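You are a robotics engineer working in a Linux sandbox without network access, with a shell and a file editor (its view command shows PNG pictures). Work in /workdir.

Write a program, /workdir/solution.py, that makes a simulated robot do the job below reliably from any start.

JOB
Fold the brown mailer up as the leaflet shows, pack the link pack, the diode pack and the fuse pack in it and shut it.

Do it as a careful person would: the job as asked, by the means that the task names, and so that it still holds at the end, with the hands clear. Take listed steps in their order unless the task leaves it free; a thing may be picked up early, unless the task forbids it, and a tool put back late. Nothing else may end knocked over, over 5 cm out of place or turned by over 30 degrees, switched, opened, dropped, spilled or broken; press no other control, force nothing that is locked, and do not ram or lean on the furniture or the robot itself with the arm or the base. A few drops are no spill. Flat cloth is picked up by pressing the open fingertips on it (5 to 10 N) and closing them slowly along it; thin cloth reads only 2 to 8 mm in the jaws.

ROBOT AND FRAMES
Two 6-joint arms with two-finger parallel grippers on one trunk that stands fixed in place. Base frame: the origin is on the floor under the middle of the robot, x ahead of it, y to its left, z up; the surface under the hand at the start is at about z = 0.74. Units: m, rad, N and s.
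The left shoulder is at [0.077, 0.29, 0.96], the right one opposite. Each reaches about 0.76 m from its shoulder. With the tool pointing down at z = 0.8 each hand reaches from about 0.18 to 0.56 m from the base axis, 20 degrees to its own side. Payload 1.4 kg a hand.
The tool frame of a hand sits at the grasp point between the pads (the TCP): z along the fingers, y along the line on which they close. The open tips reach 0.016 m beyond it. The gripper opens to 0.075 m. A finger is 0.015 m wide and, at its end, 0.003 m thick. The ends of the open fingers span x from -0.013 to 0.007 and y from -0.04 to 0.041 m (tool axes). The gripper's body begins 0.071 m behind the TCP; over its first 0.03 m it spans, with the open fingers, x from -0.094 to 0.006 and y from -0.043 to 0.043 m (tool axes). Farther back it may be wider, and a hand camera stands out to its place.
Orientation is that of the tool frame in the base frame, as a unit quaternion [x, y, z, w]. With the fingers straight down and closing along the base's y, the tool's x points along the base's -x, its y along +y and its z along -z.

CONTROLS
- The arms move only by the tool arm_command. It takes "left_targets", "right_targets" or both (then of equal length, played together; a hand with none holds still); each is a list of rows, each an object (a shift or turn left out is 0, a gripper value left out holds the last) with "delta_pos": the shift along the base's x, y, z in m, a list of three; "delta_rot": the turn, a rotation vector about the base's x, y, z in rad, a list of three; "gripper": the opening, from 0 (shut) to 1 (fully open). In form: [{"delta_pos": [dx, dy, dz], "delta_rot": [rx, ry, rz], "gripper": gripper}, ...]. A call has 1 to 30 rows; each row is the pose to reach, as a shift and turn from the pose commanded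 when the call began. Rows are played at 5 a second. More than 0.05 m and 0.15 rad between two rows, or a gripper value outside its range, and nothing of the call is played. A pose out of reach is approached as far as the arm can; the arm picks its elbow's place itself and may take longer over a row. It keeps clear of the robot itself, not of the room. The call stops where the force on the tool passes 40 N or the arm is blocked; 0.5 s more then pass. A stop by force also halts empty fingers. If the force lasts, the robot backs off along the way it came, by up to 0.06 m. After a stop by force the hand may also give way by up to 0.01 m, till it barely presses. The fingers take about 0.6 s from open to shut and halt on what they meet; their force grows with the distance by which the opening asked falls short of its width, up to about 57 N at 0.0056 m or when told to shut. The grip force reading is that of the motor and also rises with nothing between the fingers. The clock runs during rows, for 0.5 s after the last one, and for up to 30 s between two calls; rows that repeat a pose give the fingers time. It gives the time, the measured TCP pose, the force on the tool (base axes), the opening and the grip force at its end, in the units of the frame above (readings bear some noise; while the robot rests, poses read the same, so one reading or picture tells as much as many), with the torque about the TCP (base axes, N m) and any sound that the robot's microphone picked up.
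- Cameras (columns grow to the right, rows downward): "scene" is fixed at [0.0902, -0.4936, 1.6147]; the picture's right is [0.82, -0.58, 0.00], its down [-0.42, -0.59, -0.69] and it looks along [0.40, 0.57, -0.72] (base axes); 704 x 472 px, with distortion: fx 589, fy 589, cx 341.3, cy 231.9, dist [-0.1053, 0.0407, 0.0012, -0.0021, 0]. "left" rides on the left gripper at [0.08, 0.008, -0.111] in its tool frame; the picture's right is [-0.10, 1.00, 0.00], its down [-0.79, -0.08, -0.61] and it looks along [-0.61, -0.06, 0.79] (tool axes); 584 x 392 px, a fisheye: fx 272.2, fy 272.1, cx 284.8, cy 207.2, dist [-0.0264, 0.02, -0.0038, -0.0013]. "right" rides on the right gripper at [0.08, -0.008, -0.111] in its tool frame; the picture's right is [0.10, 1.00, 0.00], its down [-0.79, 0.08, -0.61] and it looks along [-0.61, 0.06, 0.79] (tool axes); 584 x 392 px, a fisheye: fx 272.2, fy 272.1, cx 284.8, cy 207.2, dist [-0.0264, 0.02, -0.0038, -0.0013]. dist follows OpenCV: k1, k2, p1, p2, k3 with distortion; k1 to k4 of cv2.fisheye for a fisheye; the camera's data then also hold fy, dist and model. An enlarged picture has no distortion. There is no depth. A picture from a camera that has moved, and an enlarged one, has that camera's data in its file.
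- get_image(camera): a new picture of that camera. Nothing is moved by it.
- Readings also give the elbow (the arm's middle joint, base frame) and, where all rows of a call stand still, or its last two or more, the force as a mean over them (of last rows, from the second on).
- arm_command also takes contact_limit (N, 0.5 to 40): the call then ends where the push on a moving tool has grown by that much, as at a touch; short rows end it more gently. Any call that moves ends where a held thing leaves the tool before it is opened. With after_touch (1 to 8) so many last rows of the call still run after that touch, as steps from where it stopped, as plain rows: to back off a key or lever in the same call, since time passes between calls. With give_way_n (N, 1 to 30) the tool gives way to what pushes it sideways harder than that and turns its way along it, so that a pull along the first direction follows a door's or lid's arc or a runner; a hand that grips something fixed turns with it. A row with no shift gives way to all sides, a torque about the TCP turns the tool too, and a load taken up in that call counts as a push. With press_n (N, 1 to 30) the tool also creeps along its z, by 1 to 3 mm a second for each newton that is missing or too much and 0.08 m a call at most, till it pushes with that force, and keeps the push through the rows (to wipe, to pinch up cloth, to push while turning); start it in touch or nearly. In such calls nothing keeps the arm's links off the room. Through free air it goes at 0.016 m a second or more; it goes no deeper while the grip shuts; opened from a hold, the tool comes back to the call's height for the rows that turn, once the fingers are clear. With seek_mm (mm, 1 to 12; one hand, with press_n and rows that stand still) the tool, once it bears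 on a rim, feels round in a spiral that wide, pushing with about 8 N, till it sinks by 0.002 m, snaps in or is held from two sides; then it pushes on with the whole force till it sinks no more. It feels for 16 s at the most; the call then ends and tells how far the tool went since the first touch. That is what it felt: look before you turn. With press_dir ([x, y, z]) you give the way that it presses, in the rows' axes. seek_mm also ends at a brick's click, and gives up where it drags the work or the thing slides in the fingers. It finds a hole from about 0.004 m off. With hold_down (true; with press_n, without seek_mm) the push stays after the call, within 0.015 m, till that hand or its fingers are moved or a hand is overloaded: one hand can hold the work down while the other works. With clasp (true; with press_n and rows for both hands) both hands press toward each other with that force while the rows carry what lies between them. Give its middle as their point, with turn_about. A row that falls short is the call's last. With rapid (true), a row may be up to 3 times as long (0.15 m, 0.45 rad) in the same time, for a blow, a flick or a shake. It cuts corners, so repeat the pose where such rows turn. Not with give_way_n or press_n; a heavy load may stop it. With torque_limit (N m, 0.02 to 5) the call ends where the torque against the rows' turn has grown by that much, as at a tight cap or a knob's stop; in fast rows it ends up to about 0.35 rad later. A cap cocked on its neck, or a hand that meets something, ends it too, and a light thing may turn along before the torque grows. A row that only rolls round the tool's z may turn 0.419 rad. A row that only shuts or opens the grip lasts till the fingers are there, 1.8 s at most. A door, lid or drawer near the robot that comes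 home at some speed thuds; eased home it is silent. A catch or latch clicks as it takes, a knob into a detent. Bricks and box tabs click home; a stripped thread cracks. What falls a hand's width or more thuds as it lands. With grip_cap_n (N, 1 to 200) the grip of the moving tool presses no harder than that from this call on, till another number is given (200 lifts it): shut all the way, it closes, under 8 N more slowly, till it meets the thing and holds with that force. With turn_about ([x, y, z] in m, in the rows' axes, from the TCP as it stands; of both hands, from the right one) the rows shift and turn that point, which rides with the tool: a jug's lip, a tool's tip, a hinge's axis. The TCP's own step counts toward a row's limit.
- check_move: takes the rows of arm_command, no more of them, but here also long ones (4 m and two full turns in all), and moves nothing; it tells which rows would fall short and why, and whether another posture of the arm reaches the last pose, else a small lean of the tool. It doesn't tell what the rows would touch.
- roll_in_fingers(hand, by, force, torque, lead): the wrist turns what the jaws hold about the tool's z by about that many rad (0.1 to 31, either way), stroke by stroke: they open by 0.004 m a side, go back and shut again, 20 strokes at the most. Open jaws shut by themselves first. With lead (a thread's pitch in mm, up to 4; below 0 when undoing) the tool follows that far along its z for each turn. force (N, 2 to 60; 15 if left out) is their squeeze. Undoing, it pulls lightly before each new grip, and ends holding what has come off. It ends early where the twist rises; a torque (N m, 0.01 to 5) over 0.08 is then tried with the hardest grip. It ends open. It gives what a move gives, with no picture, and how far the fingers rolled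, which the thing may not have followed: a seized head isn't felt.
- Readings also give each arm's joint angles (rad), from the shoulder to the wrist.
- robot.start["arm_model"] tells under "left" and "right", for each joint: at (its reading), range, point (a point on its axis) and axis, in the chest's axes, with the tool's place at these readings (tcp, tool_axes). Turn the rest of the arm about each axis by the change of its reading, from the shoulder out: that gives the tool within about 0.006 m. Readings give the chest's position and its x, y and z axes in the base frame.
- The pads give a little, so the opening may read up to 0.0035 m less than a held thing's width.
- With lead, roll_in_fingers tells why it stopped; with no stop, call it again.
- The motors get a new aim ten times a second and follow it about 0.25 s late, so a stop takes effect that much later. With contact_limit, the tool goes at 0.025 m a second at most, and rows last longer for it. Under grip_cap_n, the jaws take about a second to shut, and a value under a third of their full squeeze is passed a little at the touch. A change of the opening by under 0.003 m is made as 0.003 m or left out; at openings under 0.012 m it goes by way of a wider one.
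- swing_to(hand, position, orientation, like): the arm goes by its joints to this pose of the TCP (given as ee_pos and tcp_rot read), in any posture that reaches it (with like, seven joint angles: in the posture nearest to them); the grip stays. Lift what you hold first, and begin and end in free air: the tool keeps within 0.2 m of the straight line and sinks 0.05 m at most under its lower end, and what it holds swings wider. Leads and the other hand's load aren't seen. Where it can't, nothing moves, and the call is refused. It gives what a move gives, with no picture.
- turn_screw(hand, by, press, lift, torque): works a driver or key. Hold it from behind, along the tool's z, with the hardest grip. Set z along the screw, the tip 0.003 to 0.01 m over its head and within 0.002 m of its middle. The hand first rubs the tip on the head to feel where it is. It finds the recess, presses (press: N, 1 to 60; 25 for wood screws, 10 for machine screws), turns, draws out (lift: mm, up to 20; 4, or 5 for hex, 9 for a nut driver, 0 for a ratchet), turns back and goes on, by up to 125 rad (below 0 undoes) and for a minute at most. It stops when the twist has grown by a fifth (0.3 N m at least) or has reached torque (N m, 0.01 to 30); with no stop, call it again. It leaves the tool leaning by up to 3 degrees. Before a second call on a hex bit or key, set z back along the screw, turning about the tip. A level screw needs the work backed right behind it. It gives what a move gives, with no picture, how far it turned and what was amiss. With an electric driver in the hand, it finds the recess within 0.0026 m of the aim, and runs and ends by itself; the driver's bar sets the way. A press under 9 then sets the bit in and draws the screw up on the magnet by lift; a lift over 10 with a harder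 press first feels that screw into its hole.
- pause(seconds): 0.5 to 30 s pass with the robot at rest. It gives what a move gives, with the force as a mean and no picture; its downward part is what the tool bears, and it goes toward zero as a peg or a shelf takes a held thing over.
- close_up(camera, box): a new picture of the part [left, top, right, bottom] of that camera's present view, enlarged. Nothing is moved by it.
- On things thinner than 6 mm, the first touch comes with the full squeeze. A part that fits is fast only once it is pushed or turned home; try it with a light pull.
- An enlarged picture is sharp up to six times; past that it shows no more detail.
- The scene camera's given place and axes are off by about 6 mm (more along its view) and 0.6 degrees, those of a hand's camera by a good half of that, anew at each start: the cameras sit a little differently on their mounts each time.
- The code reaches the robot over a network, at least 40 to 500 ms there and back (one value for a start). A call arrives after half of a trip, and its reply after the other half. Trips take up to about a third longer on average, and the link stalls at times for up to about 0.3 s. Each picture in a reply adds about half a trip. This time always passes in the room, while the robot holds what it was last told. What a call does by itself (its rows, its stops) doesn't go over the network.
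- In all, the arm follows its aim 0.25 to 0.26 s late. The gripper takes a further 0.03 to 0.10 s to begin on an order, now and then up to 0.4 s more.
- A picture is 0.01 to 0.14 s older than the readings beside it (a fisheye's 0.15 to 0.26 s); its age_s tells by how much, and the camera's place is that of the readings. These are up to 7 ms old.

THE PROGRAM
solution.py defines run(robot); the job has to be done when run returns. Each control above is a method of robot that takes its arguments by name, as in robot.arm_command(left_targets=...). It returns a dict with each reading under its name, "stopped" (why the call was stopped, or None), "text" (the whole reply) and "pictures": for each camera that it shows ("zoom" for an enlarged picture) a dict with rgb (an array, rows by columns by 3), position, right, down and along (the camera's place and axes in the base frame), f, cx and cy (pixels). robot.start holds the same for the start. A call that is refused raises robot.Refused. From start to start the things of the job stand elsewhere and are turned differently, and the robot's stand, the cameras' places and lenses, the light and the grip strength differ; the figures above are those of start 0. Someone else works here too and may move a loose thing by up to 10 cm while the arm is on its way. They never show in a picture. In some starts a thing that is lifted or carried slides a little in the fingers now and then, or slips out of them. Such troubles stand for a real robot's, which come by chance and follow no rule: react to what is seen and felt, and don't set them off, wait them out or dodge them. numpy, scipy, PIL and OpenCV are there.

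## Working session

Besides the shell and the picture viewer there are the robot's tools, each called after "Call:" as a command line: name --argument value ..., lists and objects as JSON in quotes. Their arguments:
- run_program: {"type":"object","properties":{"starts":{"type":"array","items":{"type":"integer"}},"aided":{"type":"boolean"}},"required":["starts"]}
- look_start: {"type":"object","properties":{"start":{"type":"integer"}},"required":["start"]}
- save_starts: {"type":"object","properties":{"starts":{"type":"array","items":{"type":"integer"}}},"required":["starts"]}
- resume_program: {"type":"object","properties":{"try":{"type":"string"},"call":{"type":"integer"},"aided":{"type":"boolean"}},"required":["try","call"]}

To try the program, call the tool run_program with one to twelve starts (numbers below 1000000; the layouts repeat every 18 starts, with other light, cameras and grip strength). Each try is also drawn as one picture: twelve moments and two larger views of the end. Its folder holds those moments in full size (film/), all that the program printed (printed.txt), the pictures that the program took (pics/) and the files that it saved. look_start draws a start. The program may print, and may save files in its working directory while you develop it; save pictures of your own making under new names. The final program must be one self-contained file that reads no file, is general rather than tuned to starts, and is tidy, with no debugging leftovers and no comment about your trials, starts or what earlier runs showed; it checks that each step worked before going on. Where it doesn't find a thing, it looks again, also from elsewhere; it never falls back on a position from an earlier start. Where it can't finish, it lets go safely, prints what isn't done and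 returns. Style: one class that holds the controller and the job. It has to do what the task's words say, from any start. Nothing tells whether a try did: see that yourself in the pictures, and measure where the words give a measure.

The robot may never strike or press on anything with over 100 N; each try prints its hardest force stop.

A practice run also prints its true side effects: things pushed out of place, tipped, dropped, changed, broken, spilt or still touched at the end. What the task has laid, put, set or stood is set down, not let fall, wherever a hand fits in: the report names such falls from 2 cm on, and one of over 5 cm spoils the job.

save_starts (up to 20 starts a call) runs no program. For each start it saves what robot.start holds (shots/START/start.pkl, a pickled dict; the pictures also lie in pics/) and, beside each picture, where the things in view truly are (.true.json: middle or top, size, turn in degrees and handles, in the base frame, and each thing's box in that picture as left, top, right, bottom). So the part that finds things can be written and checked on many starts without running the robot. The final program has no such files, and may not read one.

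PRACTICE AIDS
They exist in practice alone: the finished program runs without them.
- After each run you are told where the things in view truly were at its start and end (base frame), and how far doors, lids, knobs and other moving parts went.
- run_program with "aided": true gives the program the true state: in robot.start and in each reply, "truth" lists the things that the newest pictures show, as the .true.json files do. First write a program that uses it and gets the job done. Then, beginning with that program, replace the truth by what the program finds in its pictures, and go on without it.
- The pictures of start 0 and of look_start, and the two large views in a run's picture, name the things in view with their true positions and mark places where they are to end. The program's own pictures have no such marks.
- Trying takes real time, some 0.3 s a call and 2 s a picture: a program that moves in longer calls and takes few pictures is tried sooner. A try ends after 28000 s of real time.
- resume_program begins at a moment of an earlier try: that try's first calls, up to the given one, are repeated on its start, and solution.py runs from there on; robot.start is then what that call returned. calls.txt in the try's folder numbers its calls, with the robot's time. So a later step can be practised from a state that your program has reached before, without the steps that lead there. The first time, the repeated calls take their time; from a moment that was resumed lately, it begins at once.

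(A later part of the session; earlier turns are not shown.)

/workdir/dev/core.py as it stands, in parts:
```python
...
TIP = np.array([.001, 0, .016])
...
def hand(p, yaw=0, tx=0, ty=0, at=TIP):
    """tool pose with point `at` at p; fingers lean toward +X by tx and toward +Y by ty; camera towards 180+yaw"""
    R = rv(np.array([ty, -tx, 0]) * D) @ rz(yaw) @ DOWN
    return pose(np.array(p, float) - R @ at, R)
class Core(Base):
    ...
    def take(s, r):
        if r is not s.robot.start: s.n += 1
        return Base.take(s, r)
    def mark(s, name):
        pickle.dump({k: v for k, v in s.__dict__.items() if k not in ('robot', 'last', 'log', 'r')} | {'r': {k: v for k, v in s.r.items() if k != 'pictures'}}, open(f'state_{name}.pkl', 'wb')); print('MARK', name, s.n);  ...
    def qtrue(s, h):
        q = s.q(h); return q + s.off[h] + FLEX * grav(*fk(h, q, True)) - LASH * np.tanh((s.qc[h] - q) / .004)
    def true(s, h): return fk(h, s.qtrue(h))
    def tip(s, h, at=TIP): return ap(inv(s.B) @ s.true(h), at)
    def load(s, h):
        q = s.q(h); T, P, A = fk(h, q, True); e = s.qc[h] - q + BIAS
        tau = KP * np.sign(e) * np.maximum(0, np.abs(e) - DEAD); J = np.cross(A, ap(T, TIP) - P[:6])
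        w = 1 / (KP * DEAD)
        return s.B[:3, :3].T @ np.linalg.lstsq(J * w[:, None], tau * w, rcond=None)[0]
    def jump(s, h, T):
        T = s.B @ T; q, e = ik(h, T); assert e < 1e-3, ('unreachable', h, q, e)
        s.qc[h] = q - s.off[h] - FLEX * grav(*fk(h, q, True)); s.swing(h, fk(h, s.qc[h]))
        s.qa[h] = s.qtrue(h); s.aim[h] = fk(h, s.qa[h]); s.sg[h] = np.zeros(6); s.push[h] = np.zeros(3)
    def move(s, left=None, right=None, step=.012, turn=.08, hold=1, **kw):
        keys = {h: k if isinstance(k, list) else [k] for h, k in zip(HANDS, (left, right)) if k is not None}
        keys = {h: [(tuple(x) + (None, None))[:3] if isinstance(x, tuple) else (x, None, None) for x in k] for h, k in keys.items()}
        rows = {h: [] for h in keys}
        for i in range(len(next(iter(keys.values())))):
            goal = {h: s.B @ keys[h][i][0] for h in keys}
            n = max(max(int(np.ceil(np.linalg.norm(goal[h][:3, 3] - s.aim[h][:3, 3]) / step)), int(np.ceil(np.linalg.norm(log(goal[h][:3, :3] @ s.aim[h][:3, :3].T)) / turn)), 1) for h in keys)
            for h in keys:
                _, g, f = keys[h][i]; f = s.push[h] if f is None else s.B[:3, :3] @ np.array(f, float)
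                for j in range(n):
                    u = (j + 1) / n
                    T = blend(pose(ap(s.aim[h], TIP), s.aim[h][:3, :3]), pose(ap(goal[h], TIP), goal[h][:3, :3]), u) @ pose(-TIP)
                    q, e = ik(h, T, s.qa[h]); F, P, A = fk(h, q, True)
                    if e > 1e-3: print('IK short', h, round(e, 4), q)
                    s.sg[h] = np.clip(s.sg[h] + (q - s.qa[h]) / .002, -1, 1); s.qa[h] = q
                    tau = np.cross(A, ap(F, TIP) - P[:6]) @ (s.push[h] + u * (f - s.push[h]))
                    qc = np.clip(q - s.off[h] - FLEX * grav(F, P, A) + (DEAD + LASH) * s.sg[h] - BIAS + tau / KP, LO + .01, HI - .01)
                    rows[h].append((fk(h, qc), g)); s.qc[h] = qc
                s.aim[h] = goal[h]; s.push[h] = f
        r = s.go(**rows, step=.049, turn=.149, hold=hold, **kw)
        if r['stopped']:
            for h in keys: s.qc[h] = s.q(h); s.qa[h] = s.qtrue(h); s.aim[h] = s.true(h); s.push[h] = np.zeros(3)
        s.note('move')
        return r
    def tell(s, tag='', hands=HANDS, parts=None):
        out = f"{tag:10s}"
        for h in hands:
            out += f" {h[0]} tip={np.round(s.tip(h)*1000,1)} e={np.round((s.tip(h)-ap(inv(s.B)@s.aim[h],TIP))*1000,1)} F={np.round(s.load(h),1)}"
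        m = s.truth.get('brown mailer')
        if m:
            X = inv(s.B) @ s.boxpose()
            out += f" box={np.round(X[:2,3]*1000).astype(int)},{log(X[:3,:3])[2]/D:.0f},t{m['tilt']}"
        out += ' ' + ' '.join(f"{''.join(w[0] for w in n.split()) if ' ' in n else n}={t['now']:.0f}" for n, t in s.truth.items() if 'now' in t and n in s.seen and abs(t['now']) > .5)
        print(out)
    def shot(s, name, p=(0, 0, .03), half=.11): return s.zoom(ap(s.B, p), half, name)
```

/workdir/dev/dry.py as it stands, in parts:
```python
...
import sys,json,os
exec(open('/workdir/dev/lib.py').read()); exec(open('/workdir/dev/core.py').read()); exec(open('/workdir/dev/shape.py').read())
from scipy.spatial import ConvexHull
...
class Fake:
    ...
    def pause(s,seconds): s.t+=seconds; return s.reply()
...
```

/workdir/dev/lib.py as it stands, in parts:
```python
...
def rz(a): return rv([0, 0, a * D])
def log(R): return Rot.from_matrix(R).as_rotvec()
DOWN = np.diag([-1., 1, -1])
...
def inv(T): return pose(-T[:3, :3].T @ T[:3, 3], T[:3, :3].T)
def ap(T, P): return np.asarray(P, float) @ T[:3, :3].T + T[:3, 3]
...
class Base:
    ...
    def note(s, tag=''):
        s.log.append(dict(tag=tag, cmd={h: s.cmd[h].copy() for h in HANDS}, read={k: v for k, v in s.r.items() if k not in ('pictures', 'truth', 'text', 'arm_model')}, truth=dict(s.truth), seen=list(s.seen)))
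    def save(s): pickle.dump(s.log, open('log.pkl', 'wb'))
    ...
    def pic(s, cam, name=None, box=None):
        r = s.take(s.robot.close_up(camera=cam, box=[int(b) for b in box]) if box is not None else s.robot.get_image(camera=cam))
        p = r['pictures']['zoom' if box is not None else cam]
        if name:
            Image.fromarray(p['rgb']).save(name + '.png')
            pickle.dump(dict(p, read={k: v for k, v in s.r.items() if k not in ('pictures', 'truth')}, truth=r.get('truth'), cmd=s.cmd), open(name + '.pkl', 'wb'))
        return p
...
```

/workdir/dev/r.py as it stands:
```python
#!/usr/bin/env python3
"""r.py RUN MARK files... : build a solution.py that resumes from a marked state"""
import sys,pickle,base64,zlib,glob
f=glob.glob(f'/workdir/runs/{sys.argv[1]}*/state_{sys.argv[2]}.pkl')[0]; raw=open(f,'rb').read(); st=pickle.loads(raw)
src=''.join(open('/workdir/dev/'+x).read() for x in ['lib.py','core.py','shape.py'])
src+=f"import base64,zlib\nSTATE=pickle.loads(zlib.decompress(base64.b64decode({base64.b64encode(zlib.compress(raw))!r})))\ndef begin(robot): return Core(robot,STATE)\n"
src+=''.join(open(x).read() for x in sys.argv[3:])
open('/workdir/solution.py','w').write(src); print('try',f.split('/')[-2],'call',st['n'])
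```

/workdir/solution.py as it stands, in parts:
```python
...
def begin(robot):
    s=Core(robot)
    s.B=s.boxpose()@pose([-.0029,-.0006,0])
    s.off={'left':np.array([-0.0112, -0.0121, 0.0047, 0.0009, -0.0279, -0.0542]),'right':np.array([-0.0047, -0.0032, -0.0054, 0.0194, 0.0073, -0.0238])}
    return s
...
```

View /workdir/pics/m.png

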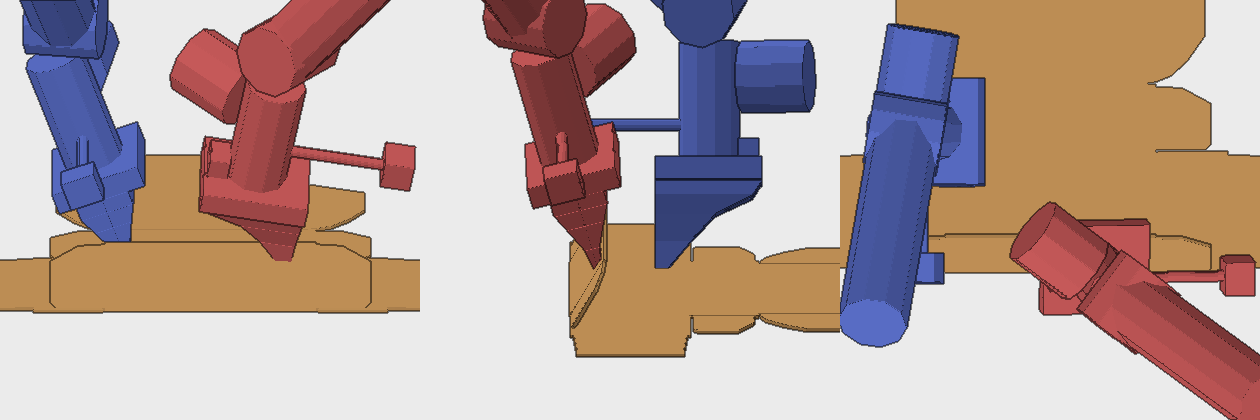

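Call:
run_program --starts '[0]' --aided true

```text
start 0: the program ran to its end; ended at 23 s after 15 calls; force stops 0; side effects: mailer is still touched; picture: runs/007_start0/film.png
truly, at the start (base frame, m): brown mailer middle [0.42, 0.045, 0.741], turned -96.0 degrees; link pack middle [0.505, -0.244, 0.748], turned 4.0 degrees; brown mailer inside top [0.424, 0.045, 0.743], turned -96.0 degrees; diode pack middle [0.607, -0.185, 0.748], turned 57.0 degrees; fuse pack middle [0.552, 0.317, 0.748], turned -154.0 degrees; brown mailer left front ear middle [0.346, 0.178, 0.741], turned to -0.0 degrees (shut 90.0, open 0.0); brown mailer front wall middle [0.332, 0.054, 0.741], turned to 0.0 degrees (shut 90.0, open 0.0); brown mailer left outer wall middle [0.434, 0.181, 0.741], turned to -0.0 degrees (shut 90.0, open 0.0); brown mailer left wall top middle [0.438, 0.216, 0.741], turned to 0.0 degrees (shut 90.0, open 0.0); brown mailer left inner wall middle [0.441, 0.251, 0.741], turned to 0.0 degrees (shut 90.0, open 0.0); brown mailer right front ear middle [0.321, -0.07, 0.741], turned to -0.0 degrees (shut 90.0, open 0.0); two-stud strip middle [0.36, -0.405, 0.745], turned -5.0 degrees; brown mailer left back ear middle [0.52, 0.161, 0.741], turned to 0.0 degrees (shut 90.0, open 0.0); brown mailer back wall middle [0.509, 0.036, 0.741], turned to -0.0 degrees (shut 90.0, open 0.0); brown mailer right outer wall middle [0.407, -0.09, 0.741], turned to -0.0 degrees (shut 90.0, open 0.0); three-stud strip middle [0.4, -0.35, 0.745], turned 1.0 degrees
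truly, at the end (base frame, m): brown mailer middle [0.421, 0.045, 0.741], turned -96.0 degrees; link pack middle [0.505, -0.244, 0.748], turned 4.0 degrees; brown mailer inside top [0.425, 0.045, 0.743], turned -96.0 degrees; diode pack middle [0.607, -0.185, 0.748], turned 57.0 degrees; fuse pack middle [0.552, 0.317, 0.748], turned -154.0 degrees; brown mailer left outer wall middle [0.434, 0.18, 0.741], turned to 0.0 degrees (shut 90.0, open 0.0); brown mailer left back ear middle [0.52, 0.161, 0.742], turned to 0.0 degrees (shut 90.0, open 0.0); brown mailer right front ear middle [0.322, -0.071, 0.742], turned to 0.0 degrees (shut 90.0, open 0.0); brown mailer front wall middle [0.332, 0.053, 0.742], turned to 0.0 degrees (shut 90.0, open 0.0); brown mailer left wall top middle [0.437, 0.216, 0.742], turned to -0.0 degrees (shut 90.0, open 0.0); brown mailer back wall middle [0.51, 0.036, 0.741], turned to 0.0 degrees (shut 90.0, open 0.0); brown mailer left front ear middle [0.346, 0.178, 0.742], turned to 0.0 degrees (shut 90.0, open 0.0); brown mailer left inner wall middle [0.441, 0.251, 0.742], turned to -0.0 degrees (shut 90.0, open 0.0); brown mailer right outer wall middle [0.408, -0.09, 0.742], turned to 0.1 degrees (shut 90.0, open 0.0); brown mailer left lid wing middle [0.608, 0.143, 0.741], turned to 0.0 degrees (shut 90.0, open 0.0); brown mailer right wall top middle [0.404, -0.126, 0.742], turned to -0.0 degrees (shut 90.0, open 0.0)
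truly, parts that move: brown mailer left front ear turns from 90 (shut) to 0 (open) degrees: -0 at the start, -0 to -0 on the way, 0 at the end; brown mailer front wall turns from 90 (shut) to 0 (open) degrees: 0 at the start, 0 to 0 on the way, 0 at the end; brown mailer left outer wall turns from 90 (shut) to 0 (open) degrees: -0 at the start, -0 to -0 on the way, 0 at the end; brown mailer left wall top turns from 90 (shut) to 0 (open) degrees: 0 at the start, 0 to 0 on the way, -0 at the end; brown mailer left inner wall turns from 90 (shut) to 0 (open) degrees: 0 at the start, 0 to 0 on the way, -0 at the end; brown mailer right front ear turns from 90 (shut) to 0 (open) degrees: -0 at the start, -0 to -0 on the way, 0 at the end; brown mailer left back ear turns from 90 (shut) to 0 (open) degrees: 0 at the start, 0 to 0 on the way, 0 at the end; brown mailer back wall turns from 90 (shut) to 0 (open) degrees: -0 at the start, -0 to -0 on the way, 0 at the end
above      l tip=[29.6 76.2 15.3] e=[-0.4  1.2  0.3] F=[-0.1 -0.4 -0.8] r tip=[-134.4  -72.9   11.8] e=[ 0.6 -2.9 -3.2] F=[ 0.  -0.   0.2] box=[3 1],0,t0 
down       l tip=[26.9 76.9  0. ] e=[-3.1  1.9 -3. ] F=[ 0.4 -0.8 -9.6] r tip=[-134.5  -73.9    4.1] e=[ 0.5 -3.9  4.1] F=[ 1.1  0.9 -2.9] box=[3 1],0,t0 
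edge       r tip=[-123.3  -71.9    3.7] e=[ 1.2 -1.9  3.7] F=[ 3.   0.5 -3.2] box=[3 1],0,t0 
arc4       r tip=[-122.9  -71.5    4.8] e=[ 1.4 -1.5  0. ] F=[ 2.4 -0.  -1.3] box=[3 1],0,t0 
arc8       r tip=[-110.9  -67.9   16.6] e=[12.9  2.1  7.2] F=[ 0.2 -0.  -0.5] box=[4 1],0,t0 
arc14      r tip=[-107.9  -61.9   23.8] e=[14.6  8.1  7.4] F=[ 0.6  0.  -1.2] box=[4 1],0,t0 
arc20      r tip=[-105.1  -61.6   30. ] e=[15.3  8.4  6.7] F=[ 0.4 -0.  -0.8] box=[4 1],0,t0 
arc30      r tip=[-99.2 -63.4  41.3] e=[16.2  6.6  7.3] F=[-0.1 -0.1  0.3] box=[4 1],0,t0 
arc45      r tip=[-90.3 -65.8  53.9] e=[14.3  4.2  5.8] F=[-0.  -0.3  0.1] box=[4 1],0,t0 
MARK a 15
```

```bash
cd /workdir; cat > dev/e5.py <<'EOF'
def run(robot):
    s=begin(robot)
    L=lambda x,y,z:hand([x,y,z],0,0,-20)
    s.move(left=(L(.03,.075,.003),0,[0,0,-20]),right=(hand([-.14,-.06,.05],90,0,0),0,[0,0,0]))
    for name,tx,g,f in [('v8',0,0,8),('t8',12,0,9),('pad20',20,.8,6),('pad45',45,.6,6),('t40',40,0,6)]:
        # leading lower edge of the working finger
        at=np.array([.001,-.003 if g==0 else .0375*g,.016])
        R=lambda x,z:hand([x,-.06,z],90,tx,0,at)
        z0=.0 + (.006 if g==0 else .003)*np.sin(tx*D)
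        s.move(right=(R(-.135,.02),g,[0,0,0]),hold=2)
        s.move(right=(R(-.132,z0),g,[0,0,-2]),step=.005,hold=1); print(name,'down',s.tip('right',at)*1000)
        zt=s.tip('right',at)[2]
        s.move(right=(R(-.1205,zt),g,[f,0,-1.5]),step=.004,hold=2); s.tell(name+' edge',['right']); print(s.tip('right',at)*1000)
        s.pic('right',name+'0')
        best=0
        for dz in [.003,.006,.009,.013]:
            s.move(right=(R(-.1205,zt+dz),g,[f,0,.5]),step=.002,hold=0); s.tell(f'{dz}',['right']); best=s.truth['front wall']['now']
        s.pic('right',name+'1')
        if best>3: break
        s.move(right=(R(-.125,.03),g,[0,0,0]))
    s.mark('b')
EOF
dev/r.py 007 a dev/e5.py; python3 dev/dry.py 0 | tail -3; python3 -c "
exec(open('dev/dry.py').read().split('if __name__')[0]); print(hand([0,0,0],90,20,0))"
```

```text
try 007_start0 call 15
[-107.6612  -59.8178    1.1919]
MARK b 66
dry ok, t= 63
[[-0.     -0.9397  0.342  -0.0055]
 [-1.      0.      0.      0.001 ]
 [-0.     -0.342  -0.9397  0.015 ]
 [ 0.      0.      0.      1.    ]]
```

Call:
resume_program --try "007_start0" --call 15 --aided true

```text
start 0: the program ran to its end; ended at 87 s after 51 calls; force stops 0; side effects: mailer is still touched; picture: runs/008_start0/film.png
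truly, at the start (base frame, m): brown mailer middle [0.42, 0.045, 0.741], turned -96.0 degrees; link pack middle [0.505, -0.244, 0.748], turned 4.0 degrees; brown mailer inside top [0.424, 0.045, 0.743], turned -96.0 degrees; diode pack middle [0.607, -0.185, 0.748], turned 57.0 degrees; fuse pack middle [0.552, 0.317, 0.748], turned -154.0 degrees; brown mailer left front ear middle [0.346, 0.178, 0.741], turned to -0.0 degrees (shut 90.0, open 0.0); brown mailer front wall middle [0.332, 0.054, 0.741], turned to 0.0 degrees (shut 90.0, open 0.0); brown mailer left outer wall middle [0.434, 0.181, 0.741], turned to -0.0 degrees (shut 90.0, open 0.0); brown mailer left wall top middle [0.438, 0.216, 0.741], turned to 0.0 degrees (shut 90.0, open 0.0); brown mailer left inner wall middle [0.441, 0.251, 0.741], turned to 0.0 degrees (shut 90.0, open 0.0); brown mailer right front ear middle [0.321, -0.07, 0.741], turned to -0.0 degrees (shut 90.0, open 0.0); two-stud strip middle [0.36, -0.405, 0.745], turned -5.0 degrees; brown mailer left back ear middle [0.52, 0.161, 0.741], turned to 0.0 degrees (shut 90.0, open 0.0); brown mailer back wall middle [0.509, 0.036, 0.741], turned to -0.0 degrees (shut 90.0, open 0.0); brown mailer right outer wall middle [0.407, -0.09, 0.741], turned to -0.0 degrees (shut 90.0, open 0.0); three-stud strip middle [0.4, -0.35, 0.745], turned 1.0 degrees
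truly, at the end (base frame, m): brown mailer middle [0.429, 0.041, 0.741], turned -91.0 degrees; link pack middle [0.505, -0.244, 0.748], turned 4.0 degrees; brown mailer inside top [0.433, 0.041, 0.743], turned -91.0 degrees; diode pack middle [0.607, -0.185, 0.748], turned 57.0 degrees; fuse pack middle [0.552, 0.317, 0.748], turned -154.0 degrees; brown mailer left outer wall middle [0.432, 0.177, 0.742], turned to 0.0 degrees (shut 90.0, open 0.0); brown mailer left back ear middle [0.519, 0.164, 0.742], turned to 0.0 degrees (shut 90.0, open 0.0); brown mailer left wall top middle [0.432, 0.213, 0.742], turned to -0.0 degrees (shut 90.0, open 0.0); brown mailer back wall middle [0.518, 0.039, 0.742], turned to 0.0 degrees (shut 90.0, open 0.0); brown mailer front wall middle [0.34, 0.043, 0.742], turned to 0.4 degrees (shut 90.0, open 0.0); brown mailer left front ear middle [0.344, 0.168, 0.742], turned to 0.0 degrees (shut 90.0, open 0.0); brown mailer left inner wall middle [0.433, 0.248, 0.742], turned to -0.0 degrees (shut 90.0, open 0.0); brown mailer right front ear middle [0.338, -0.082, 0.742], turned to 0.0 degrees (shut 90.0, open 0.0); brown mailer left lid wing middle [0.608, 0.153, 0.742], turned to 0.0 degrees (shut 90.0, open 0.0); brown mailer lid middle [0.605, 0.037, 0.742], turned to -0.0 degrees (shut 90.0, open 0.0); brown mailer right outer wall middle [0.426, -0.095, 0.742], turned to 0.2 degrees (shut 90.0, open 0.0)
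truly, parts that move: brown mailer left front ear turns from 90 (shut) to 0 (open) degrees: -0 at the start, -0 to -0 on the way, 0 at the end; brown mailer front wall turns from 90 (shut) to 0 (open) degrees: 0 at the start, 0 to 4.1 on the way, 0.4 at the end; brown mailer left outer wall turns from 90 (shut) to 0 (open) degrees: -0 at the start, -0 to -0 on the way, 0 at the end; brown mailer left wall top turns from 90 (shut) to 0 (open) degrees: 0 at the start, 0 to 0 on the way, -0 at the end; brown mailer left inner wall turns from 90 (shut) to 0 (open) degrees: 0 at the start, 0 to 0 on the way, -0 at the end; brown mailer right front ear turns from 90 (shut) to 0 (open) degrees: -0 at the start, -0 to -0 on the way, 0 at the end; brown mailer left back ear turns from 90 (shut) to 0 (open) degrees: 0 at the start, 0 to 0 on the way, 0 at the end; brown mailer back wall turns from 90 (shut) to 0 (open) degrees: -0 at the start, -0 to -0 on the way, 0 at the end
] box=[6 0],2,t0 fw=1
0.006      r tip=[-115.3  -65.7    5.1] e=[ 8.2 -5.7 -2.5] F=[4.7 0.6 3.1] box=[ 7 -1],2,t0 fw=2
0.009      r tip=[-114.3  -65.6    8.3] e=[ 9.2 -5.6 -2.3] F=[4.5 0.6 3. ] box=[ 7 -1],2,t0 fw=4
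0.013      r tip=[-80.9 -51.5  27.2] e=[42.6  8.5 12.6] F=[ 0.2 -0.   0.3] box=[ 8 -1],3,t0 fw=1
t8 down [-137.4688  -63.2758    3.6693]
t8 edge    r tip=[-111.2  -66.1    3.7] e=[12.2 -6.1  0.6] F=[4.8 0.1 0.1] box=[11 -2],4,t0 
[-108.2991  -66.1335    4.4294]
0.003      r tip=[-83.  -56.6  22.6] e=[40.4  3.4 16.6] F=[0.5 0.1 1.7] box=[11 -3],4,t0 fw=1
0.006      r tip=[-78.5 -54.8  26. ] e=[44.9  5.2 16.9] F=[ 0.  -0.   0.3] box=[11 -3],4,t0 fw=1
0.009      r tip=[-77.7 -53.1  27. ] e=[45.8  6.9 14.9] F=[ 0.  -0.   0.4] box=[11 -3],4,t0 fw=1
0.013      r tip=[-76.3 -50.4  30.3] e=[47.1  9.6 14.3] F=[-0.  -0.   0.5] box=[11 -3],4,t0 fw=1
pad20 down [-137.7429  -64.1219    3.4002]
pad20 edge r tip=[-81.7 -63.9  15.4] e=[10.6 -3.9  1.8] F=[1.3 0.2 1. ] box=[12 -2],5,t0 
[-109.631   -63.7835    4.5813]
0.003      r tip=[-78.7 -62.8  19.2] e=[13.6 -2.8  2.5] F=[1.  0.3 2.4] box=[12 -2],5,t0 
0.006      r tip=[-69.2 -56.1  28.9] e=[23.1  3.9  9.2] F=[ 0.  -0.1  0.6] box=[12 -2],5,t0 
0.009      r tip=[-68.4 -54.4  32.4] e=[23.9  5.6  9.7] F=[ 0.1 -0.1  0.5] box=[12 -2],5,t0 
0.013      r tip=[-67.1 -51.7  36.4] e=[25.2  8.3  9.8] F=[ 0.1 -0.1  0.5] box=[12 -2],5,t0 
pad45 down [-138.0118  -59.0576   17.3814]
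pad45 edge r tip=[-98.  -55.8  62.1] e=[ 6.6  4.2 28.8] F=[ 6.4  1.1 -4.1] box=[12 -2],5,t0 
[-113.0491  -54.9633   45.3426]
0.003      r tip=[-94.2 -50.9  71.6] e=[10.4  9.1 35.4] F=[ 6.2  0.9 -3.7] box=[12 -2],5,t0 
0.006      r tip=[-93.9 -52.2  74.6] e=[10.7  7.8 35.4] F=[ 6.1  1.  -3.5] box=[12 -2],5,t0 
0.009      r tip=[-93.7 -52.1  77.6] e=[10.9  7.9 35.3] F=[ 6.   0.9 -3.5] box=[12 -2],5,t0 
0.013      r tip=[-93.8 -52.6  81.6] e=[10.8  7.4 35.3] F=[ 6.   1.  -3.5] box=[12 -2],5,t0 
t40 down [-139.6255  -52.5946   40.2617]
t40 edge   r tip=[-116.1  -49.6   83.8] e=[ 6.7 10.4 45.4] F=[10.3  2.4 -9.2] box=[12 -2],5,t0 
[-113.997   -49.6893   85.8706]
0.003      r tip=[-112.9  -47.8   93.3] e=[ 9.9 12.2 51.9] F=[10.5  2.5 -8.7] box=[12 -2],5,t0 
0.006      r tip=[-112.3  -49.    96.4] e=[10.5 11.  52.1] F=[10.2  2.7 -8.5] box=[12 -2],5,t0 
0.009      r tip=[-112.1  -48.4  100. ] e=[10.7 11.6 52.7] F=[10.2  2.6 -8.5] box=[12 -2],5,t0 
0.013      r tip=[-112.1  -48.9  102.9] e=[10.7 11.1 51.5] F=[ 9.9  2.4 -8.3] box=[12 -2],5,t0 
MARK b 66
```

```bash
cd /workdir; R=runs/008_start0; head -8 $R/printed.txt; python3 - <<'EOF'
from PIL import Image
R='/workdir/runs/008_start0/'
W=Image.new('RGB',(1500,720))
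for k,n in enumerate(['v80','t80','pad200','v81','pad450','t400']):
    im=Image.open(R+n+'.png')
    im=im.crop((210,130,360,238)).resize((500,360),Image.BICUBIC) if k<4 else im.resize((500,336))
    W.paste(im,((k%3)*500,(k//3)*360))
W.save('/workdir/pics/m.png')
EOF
```

```text
v8 down [-134.6684  -61.3015    1.5841]
v8 edge    r tip=[-119.2  -63.3    2. ] e=[ 4.3 -3.3  0.4] F=[ 5.5  0.1 -1. ] box=[5 0],1,t0 
[-116.2009  -63.2632    2.0328]
0.003      r tip=[-116.7  -64.9    3.8] e=[ 6.8 -4.9 -0.8] F=[5.  0.4 2.2] box=[6 0],2,t0 fw=1
0.006      r tip=[-115.3  -65.7    5.1] e=[ 8.2 -5.7 -2.5] F=[4.7 0.6 3.1] box=[ 7 -1],2,t0 fw=2
0.009      r tip=[-114.3  -65.6    8.3] e=[ 9.2 -5.6 -2.3] F=[4.5 0.6 3. ] box=[ 7 -1],2,t0 fw=4
0.013      r tip=[-80.9 -51.5  27.2] e=[42.6  8.5 12.6] F=[ 0.2 -0.   0.3] box=[ 8 -1],3,t0 fw=1
t8 down [-137.4688  -63.2758    3.6693]
```

View /workdir/pics/m.png

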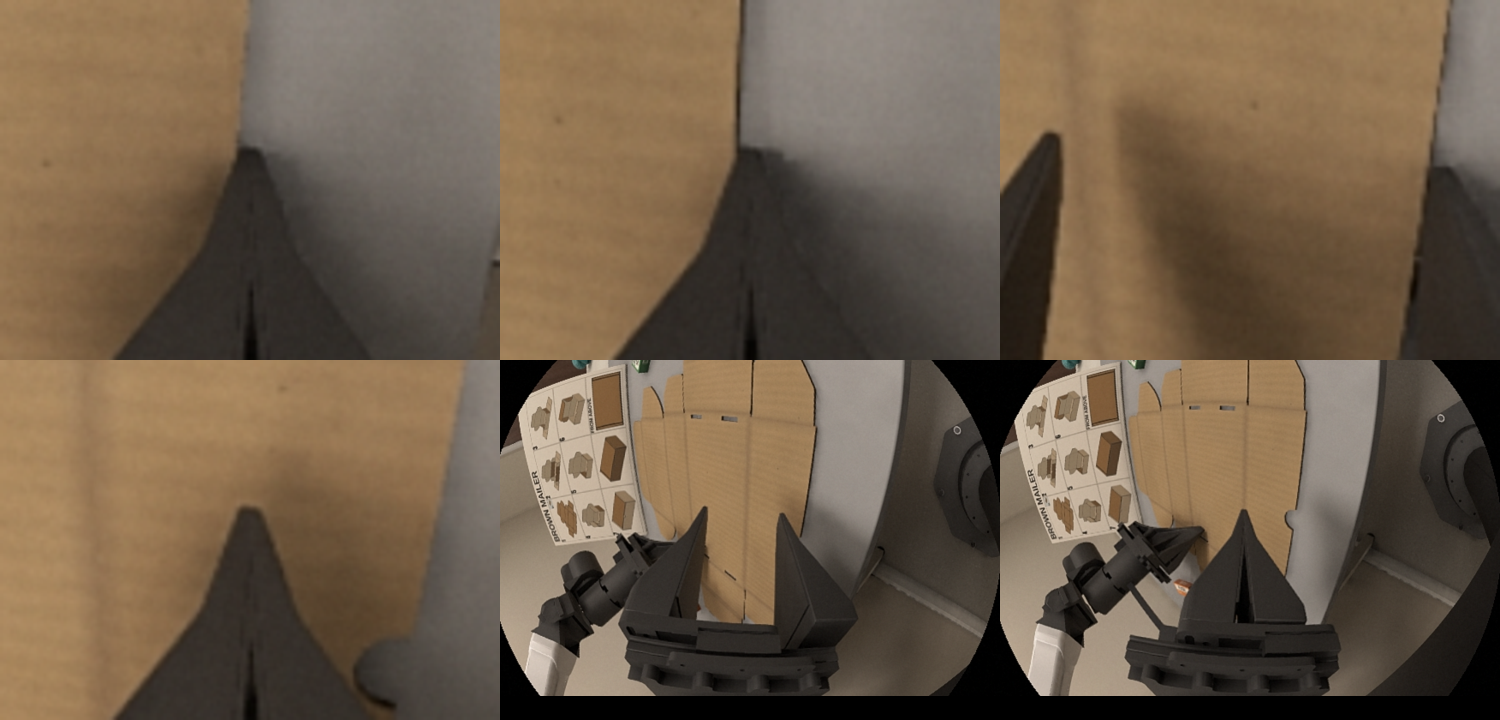

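```bash
cd /workdir; cat > dev/e6.py <<'EOF'
def run(robot):
    s=begin(robot)
    s.move(left=(hand([.03,.075,.05],0,0,-20),0,[0,0,0]),right=(hand([-.14,-.06,.05],90,0,0),1,[0,0,0]))
    s.jump('left',hand([-.05,.24,.2],0,0,-10))
    at=np.array([.001,-.0375,.016]); Y=-.03
    R=lambda z,tx,w=.075:hand([-.0505,Y,z],90,tx,0,np.array([.001,-w/2,.016]))
    s.move(right=(R(.015,3),1),hold=3); s.tell('above',['right']); print(s.tip('right',at)*1000); s.pic('right','p0')
    s.move(right=(R(.003,3),1,[0,0,-15]),step=.004,hold=2); s.tell('down',['right']); print(s.tip('right',at)*1000); s.pic('right','p1')
    s.move(right=(R(.003,3),.8),hold=5,grip_cap_n=7); s.tell('shut',['right']); print(s.r['right_grip_width'],s.r['right_finger_force']); s.pic('right','p2')
    for a in [0,-3,-6,-10,-15,-20,-25,-30]:
        s.move(right=(R(.003,a,s.r['right_grip_width']),.8),turn=.04,hold=1); s.tell(f'{a}',['right']); print(s.r['right_grip_width'],s.r['right_finger_force'],np.round(log((inv(s.B)@s.true('right'))[:3,:3]@(rz(90)@DOWN).T)/D,1))
        if s.r['right_grip_width']<.062: break
    s.pic('right','p3')
    s.mark('b')
EOF
dev/r.py 007 a dev/e6.py; python3 dev/dry.py 0 | grep -v '^[0\[]'
```

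```text
try 007_start0 call 15
MARK b 25
dry ok, t= 12
```

Call:
resume_program --try "007_start0" --call 15 --aided true

```text
start 0: the program ran to its end; ended at 48 s after 15 calls; force stops 0; side effects: mailer is still touched; mailer front is still touched; picture: runs/009_start0/film.png
truly, at the start (base frame, m): brown mailer middle [0.42, 0.045, 0.741], turned -96.0 degrees; link pack middle [0.505, -0.244, 0.748], turned 4.0 degrees; brown mailer inside top [0.424, 0.045, 0.743], turned -96.0 degrees; diode pack middle [0.607, -0.185, 0.748], turned 57.0 degrees; fuse pack middle [0.552, 0.317, 0.748], turned -154.0 degrees; brown mailer left front ear middle [0.346, 0.178, 0.741], turned to -0.0 degrees (shut 90.0, open 0.0); brown mailer front wall middle [0.332, 0.054, 0.741], turned to 0.0 degrees (shut 90.0, open 0.0); brown mailer left outer wall middle [0.434, 0.181, 0.741], turned to -0.0 degrees (shut 90.0, open 0.0); brown mailer left wall top middle [0.438, 0.216, 0.741], turned to 0.0 degrees (shut 90.0, open 0.0); brown mailer left inner wall middle [0.441, 0.251, 0.741], turned to 0.0 degrees (shut 90.0, open 0.0); brown mailer right front ear middle [0.321, -0.07, 0.741], turned to -0.0 degrees (shut 90.0, open 0.0); two-stud strip middle [0.36, -0.405, 0.745], turned -5.0 degrees; brown mailer left back ear middle [0.52, 0.161, 0.741], turned to 0.0 degrees (shut 90.0, open 0.0); brown mailer back wall middle [0.509, 0.036, 0.741], turned to -0.0 degrees (shut 90.0, open 0.0); brown mailer right outer wall middle [0.407, -0.09, 0.741], turned to -0.0 degrees (shut 90.0, open 0.0); three-stud strip middle [0.4, -0.35, 0.745], turned 1.0 degrees
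truly, at the end (base frame, m): brown mailer middle [0.421, 0.045, 0.742], turned -96.0 degrees; link pack middle [0.505, -0.244, 0.748], turned 4.0 degrees; brown mailer inside top [0.425, 0.044, 0.743], turned -96.0 degrees; diode pack middle [0.607, -0.185, 0.748], turned 57.0 degrees; fuse pack middle [0.552, 0.317, 0.748], turned -154.0 degrees; brown mailer front wall middle [0.332, 0.053, 0.744], turned to 3.9 degrees (shut 90.0, open 0.0); brown mailer right front ear middle [0.321, -0.071, 0.744], turned to 0.0 degrees (shut 90.0, open 0.0); brown mailer right outer wall middle [0.408, -0.091, 0.742], turned to 0.1 degrees (shut 90.0, open 0.0); brown mailer left front ear middle [0.346, 0.178, 0.744], turned to 0.0 degrees (shut 90.0, open 0.0); brown mailer right wall top middle [0.404, -0.126, 0.742], turned to -0.0 degrees (shut 90.0, open 0.0); brown mailer back wall middle [0.509, 0.036, 0.742], turned to -0.0 degrees (shut 90.0, open 0.0); brown mailer left outer wall middle [0.434, 0.18, 0.742], turned to 0.0 degrees (shut 90.0, open 0.0); brown mailer right back ear middle [0.496, -0.088, 0.742], turned to 0.0 degrees (shut 90.0, open 0.0); brown mailer right inner wall middle [0.401, -0.161, 0.742], turned to -0.0 degrees (shut 90.0, open 0.0); brown mailer left wall top middle [0.437, 0.216, 0.742], turned to -0.0 degrees (shut 90.0, open 0.0); brown mailer left inner wall middle [0.441, 0.251, 0.742], turned to -0.0 degrees (shut 90.0, open 0.0)
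truly, parts that move: brown mailer left front ear turns from 90 (shut) to 0 (open) degrees: -0 at the start, -0 to -0 on the way, 0 at the end; brown mailer front wall turns from 90 (shut) to 0 (open) degrees: 0 at the start, 0 to 17.4 on the way, 3.9 at the end; brown mailer left outer wall turns from 90 (shut) to 0 (open) degrees: -0 at the start, -0 to -0 on the way, 0 at the end; brown mailer left wall top turns from 90 (shut) to 0 (open) degrees: 0 at the start, 0 to 0 on the way, -0 at the end; brown mailer left inner wall turns from 90 (shut) to 0 (open) degrees: 0 at the start, 0 to 0 on the way, -0 at the end; brown mailer right front ear turns from 90 (shut) to 0 (open) degrees: -0 at the start, -0 to -0 on the way, 0 at the end; brown mailer left back ear turns from 90 (shut) to 0 (open) degrees: 0 at the start, 0 to 0 on the way, 0 at the end; brown mailer back wall turns from 90 (shut) to 0 (open) degrees: -0 at the start, -0 to -0 on the way, -0 at the end
above      r tip=[-89.4 -30.6  12.2] e=[-1.5 -0.6 -0.8] F=[ 0.1 -0.   0.2] box=[4 1],0,t0 
[-51.9532 -30.6319  14.0634]
down       r tip=[-91.2 -31.8   0.6] e=[-3.2 -1.8 -0.4] F=[  1.5   0.1 -14. ] box=[4 1],0,t0 
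[-53.7124 -31.7739   1.8998]
shut       r tip=[-91.4 -32.3   0.6] e=[-3.4 -2.3 -0.4] F=[  1.5   0.1 -13.5] box=[2 0],0,t0 
0.0678 8.6
0          r tip=[-90.9 -32.1   1.7] e=[-6.5 -2.1 -1.3] F=[  0.3  -0.3 -12.6] box=[2 0],0,t0 fw=2
0.0675 8.5 [-1.5 -0.3  0.2]
-3         r tip=[-90.6 -32.2   3.7] e=[-6.4 -2.2 -1. ] F=[  0.4  -0.1 -10.6] box=[2 0],0,t0 fw=5
0.0675 8.2 [-1.3  2.9  0.3]
-6         r tip=[-90.6 -32.2   4.8] e=[-6.5 -2.2 -1.8] F=[ 0.6  0.2 -9.9] box=[2 0],0,t0 fw=8
0.0675 7.0 [-1.6  5.8  0.4]
-10        r tip=[-89.5 -31.7   7.5] e=[-5.7 -1.7 -1.3] F=[ 0.9  0.4 -8.9] box=[2 0],0,t0 fw=12
0.0672 6.0 [-1.6  9.7  0.5]
-15        r tip=[-88.1 -31.9  10.4] e=[-5.2 -1.9 -1.3] F=[ 1.3  0.6 -7.9] box=[2 0],0,t0 fw=17
0.0669 4.7 [-1.6 14.4  0.5]
-20        r tip=[-85.9 -30.7  12.1] e=[-4.  -0.7 -2.3] F=[ 1.1  1.5 -7.3] box=[4 1],0,t0 fw=4
0.0586 0.1 [-0.8 20.2  0.2]
MARK b 30
```

```bash
cd /workdir; python3 - <<'EOF'
s=open('dev/core.py').read()
a=s.index("    def mark(s"); b=s.index("    def qtrue")
s=s[:a]+'''    def snap(s):
        STATES[s.n] = pickle.dumps({k: v for k, v in s.__dict__.items() if k not in ('robot', 'last', 'log', 'r')} | {'r': {k: v for k, v in s.r.items() if k not in ('pictures', 'truth', 'text', 'arm_model')}})
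    def mark(s, name=''): s.snap(); print('MARK', name, s.n)
'''+s[b:]
s=s.replace("        s.note('move')\n","        s.snap()\n").replace('out = f"{tag:10s}"','s.snap(); out = f"#{s.n} {tag:8s}"')
s=s.replace("e={np.round((s.tip(h)-ap(inv(s.B)@s.aim[h],TIP))*1000,1)} F={np.round(s.load(h),1)}","e={np.round((s.tip(h)-ap(inv(s.B)@s.aim[h],TIP))*1000,1)} F={np.round(s.load(h),1)} w={s.r[h+'_grip_width']*1000:.1f},{s.r[h+'_finger_force']}")
s=s.replace("        print(out)\n","        print(' '.join(out.split()).replace('[ ', '['))\n")
s+='''STATES = {}
def run(robot):
    try: main(robot)
    finally: pickle.dump(STATES, open('states.pkl', 'wb'))
'''
open('dev/core.py','w').write(s)
r=open('dev/r.py').read()
r=r.replace("""f=glob.glob(f'/workdir/runs/{sys.argv[1]}*/state_{sys.argv[2]}.pkl')[0]; raw=open(f,'rb').read(); st=pickle.loads(raw)""",
"""if sys.argv[2].isdigit(): f=glob.glob(f'/workdir/runs/{sys.argv[1]}*/states.pkl')[0]; raw=pickle.load(open(f,'rb'))[int(sys.argv[2])]
else: f=glob.glob(f'/workdir/runs/{sys.argv[1]}*/state_{sys.argv[2]}.pkl')[0]; raw=open(f,'rb').read()
st=pickle.loads(raw)""")
open('dev/r.py','w').write(r)
EOF
cat > dev/e7.py <<'EOF'
def main(robot):
    s=begin(robot); Y=-.03; X=-.055
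    R=lambda z,tx,w:hand([X,Y,z],90,tx,0,np.array([.001,-w/2-.002,.016]))
    W=lambda:s.r['right_grip_width']
    s.move(right=(hand([-.085,Y,.03],90,0,0),1,[0,0,0]),hold=2); s.tell('free',['right'])
    X=-.052
    for stroke,top in enumerate([40,35]):
        s.move(right=(R(.012,3,.075),1),hold=2)
        s.move(right=(R(.003,3,.075),1,[0,0,-22]),step=.004,hold=2); s.tell('down',['right'])
        s.move(right=(R(.003,3,.07),0),hold=5,grip_cap_n=7); s.tell('shut',['right'])
        for a in np.linspace(0,top,5)[1:]:
            s.move(right=(R(.003,-a,W()),0),turn=.06,hold=1); s.tell(f'{a}',['right'])
        s.pic('right',f'p{stroke}')
        s.move(right=(R(.003,-top,W()),1),hold=3); s.tell('open',['right'])
        s.move(right=(R(.006,-top,.075),1,[0,0,0]),hold=1)
        s.move(right=(R(.012,3,.075),1),hold=2); s.tell('back',['right'])
    s.move(right=(R(.003,3,.075),1,[0,0,-22]),step=.004,hold=2); s.tell('down',['right'])
    for w in [.05,.04,.03,.02,.01,.003]:
        s.move(right=(R(.003,0,w),w/.075),hold=1,step=.004,grip_cap_n=15); s.tell(f'w{w}',['right'])
    s.pic('right','p2')
    for a in [0,10,20,30,40]:
        s.move(right=(R(.003,-a,.003),0,[0,0,-15]),hold=2); s.tell(f'over{a}',['right'])
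        s.move(right=(R(.003,-a*.5,.04),.04/.075,[0,0,-10]),hold=2); s.tell(f'rel',['right'])
        s.move(right=(R(.003,0,.003),0),hold=2)
    s.move(right=(R(.003,0,.04),.04/.075),hold=2)
    s.move(right=(hand([-.0565,Y,.02],90,0,0),.6,[0,0,0]),hold=2); s.tell('free',['right'])
    for i in range(3): s.take(robot.pause(seconds=10)); s.tell('wait',['right'])
    s.pic('right','p3')
EOF
dev/r.py 009 b dev/e7.py; python3 dev/dry.py 0 | grep -v '^[0\[]'
```

```text
try 009_start0 call 30
IK short right 0.0296 [ 0.7593  1.5136  0.2605  1.5359  1.2649 -0.747 ]
IK short right 0.049 [ 0.7455  1.3894  0.5221  1.5196  1.2271 -0.77  ]
IK short right 0.075 [ 0.7321  1.3901  0.5349  1.4725  1.1903 -0.8004]
IK short right 0.0823 [ 0.7195  1.3988  0.5349  1.4387  1.1551 -0.828 ]
IK short right 0.09 [ 0.7076  1.407   0.5349  1.4191  1.1215 -0.8565]
IK short right 0.0981 [ 0.6964  1.4151  0.5349  1.4064  1.0893 -0.8859]
IK short right 0.0981 [ 0.6964  1.4151  0.5349  1.4064  1.0893 -0.8859]
IK short right 0.1027 [ 0.7058  1.4026  0.5349  1.4219  1.0846 -0.8777]
IK short right 0.1074 [ 0.7155  1.39    0.5349  1.4399  1.0799 -0.8694]
IK short right 0.1122 [ 0.7253  1.3772  0.5349  1.461   1.0751 -0.8608]
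IK short right 0.1171 [ 0.7353  1.3642  0.5349  1.486   1.0703 -0.852 ]
IK short right 0.1063 [ 0.7522  1.3549  0.5349  1.5359  1.1135 -0.811 ]
IK short right 0.0432 [ 0.7702  1.5356  0.1727  1.5359  1.1589 -0.7706]
IK short right 0.0818 [ 0.7899  1.5434  0.1168  1.5359  1.2076 -0.7346]
IK short right 0.226 [ 0.8099  2.0595  0.0349  1.5359  1.2565 -0.7065]
IK short right 0.2273 [ 0.8319  2.0595  0.0349  1.5359  1.3099 -0.6687]
IK short right 0.2285 [ 0.8554  2.0595  0.0349  1.5359  1.3662 -0.6318]
IK short right 0.2295 [ 0.8802  2.0595  0.0349  1.5359  1.4254 -0.5956]
IK short right 0.2301 [ 0.9062  2.0595  0.0349  1.5359  1.4874 -0.5601]
IK short right 0.23 [ 0.9335  2.0595  0.0349  1.5359  1.5521 -0.5252]
IK short right 0.2293 [ 0.9619  2.0595  0.0349  1.5359  1.6195 -0.4909]
IK short right 0.2293 [ 0.9619  2.0595  0.0349  1.5359  1.6195 -0.4909]
IK short right 0.2267 [ 0.9619  2.0595  0.0349  1.5359  1.6195 -0.491 ]
IK short right 0.2242 [ 0.9619  2.0595  0.0349  1.5359  1.6194 -0.4911]
IK short right 0.2217 [ 0.9619  2.0595  0.0349  1.5359  1.6194 -0.4912]
IK short right 0.2223 [ 0.957   2.0595  0.0349  1.5359  1.6193 -0.4961]
IK short right 0.2235 [ 0.9225  2.0595  0.0349  1.5359  1.5731 -0.5345]
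IK short right 0.2245 [ 0.8894  2.0595  0.0349  1.5359  1.5291 -0.572 ]
IK short right 0.2253 [ 0.8578  2.0595  0.0349  1.5359  1.4872 -0.6085]
IK short right 0.226 [ 0.8277  2.0595  0.0349  1.5359  1.4474 -0.6443]
IK short right 0.2241 [ 0.8128  2.0595  0.0349  1.5359  1.4082 -0.6657]
IK short right 0.2221 [ 0.7985  2.0595  0.0349  1.5359  1.3703 -0.6874]
IK short right 0.22 [ 0.7848  2.0595  0.0349  1.5359  1.3336 -0.7096]
IK short right 0.2178 [ 0.7715  2.0595  0.0349  1.5359  1.2981 -0.7322]
IK short right 0.2156 [ 0.7588  2.0595  0.0349  1.5359  1.2638 -0.7552]
IK short right 0.0132 [ 0.7471  1.5802  0.1484  1.5359  1.2315 -0.7711]
IK short right 0.0212 [ 0.7353  1.5894  0.1484  1.5359  1.1992 -0.7955]
IK short right 0.0291 [ 0.7241  1.5952  0.1484  1.5359  1.168  -0.8186]
IK short right 0.0393 [ 0.7134  1.6017  0.1484  1.5359  1.1378 -0.8424]
IK short right 0.0393 [ 0.7134  1.6017  0.1484  1.5359  1.1378 -0.8424]
IK short right 0.0355 [ 0.7238  1.5921  0.1484  1.5359  1.1334 -0.8337]
IK short right 0.0304 [ 0.7345  1.5831  0.1484  1.5359  1.129  -0.8248]
IK short right 0.0239 [ 0.7454  1.575   0.1484  1.5359  1.1245 -0.8158]
IK short right 0.0204 [ 0.7565  1.5607  0.1568  1.5359  1.12   -0.8056]
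IK short right 0.0522 [ 0.7744  1.5073  0.2238  1.5359  1.1653 -0.7632]
IK short right 0.0512 [ 0.7512  1.4149  0.4633  1.5359  1.2371 -0.7625]
IK short right 0.0757 [ 0.7339  1.3885  0.5349  1.4794  1.1896 -0.7987]
IK short right 0.0526 [ 0.7555  1.4325  0.4257  1.5359  1.229  -0.7607]
IK short right 0.0168 [ 0.7659  1.4784  0.33    1.5359  1.2774 -0.7382]
IK short right 0.0542 [ 0.7471  1.3779  0.5422  1.5163  1.2265 -0.7696]
IK short right 0.077 [ 0.7294  1.3885  0.5422  1.4602  1.1778 -0.8079]
IK short right 0.0869 [ 0.713   1.3996  0.5422  1.4245  1.1319 -0.8453]
IK short right 0.0977 [ 0.6979  1.4103  0.5422  1.4057  1.0885 -0.8843]
IK short right 0.0892 [ 0.7162  1.3985  0.5422  1.431   1.1253 -0.8449]
IK short right 0.0815 [ 0.7358  1.3858  0.5422  1.4819  1.1647 -0.8063]
IK short right 0.0585 [ 0.7568  1.4153  0.4584  1.5359  1.2066 -0.7661]
dry ok, t= 115
```

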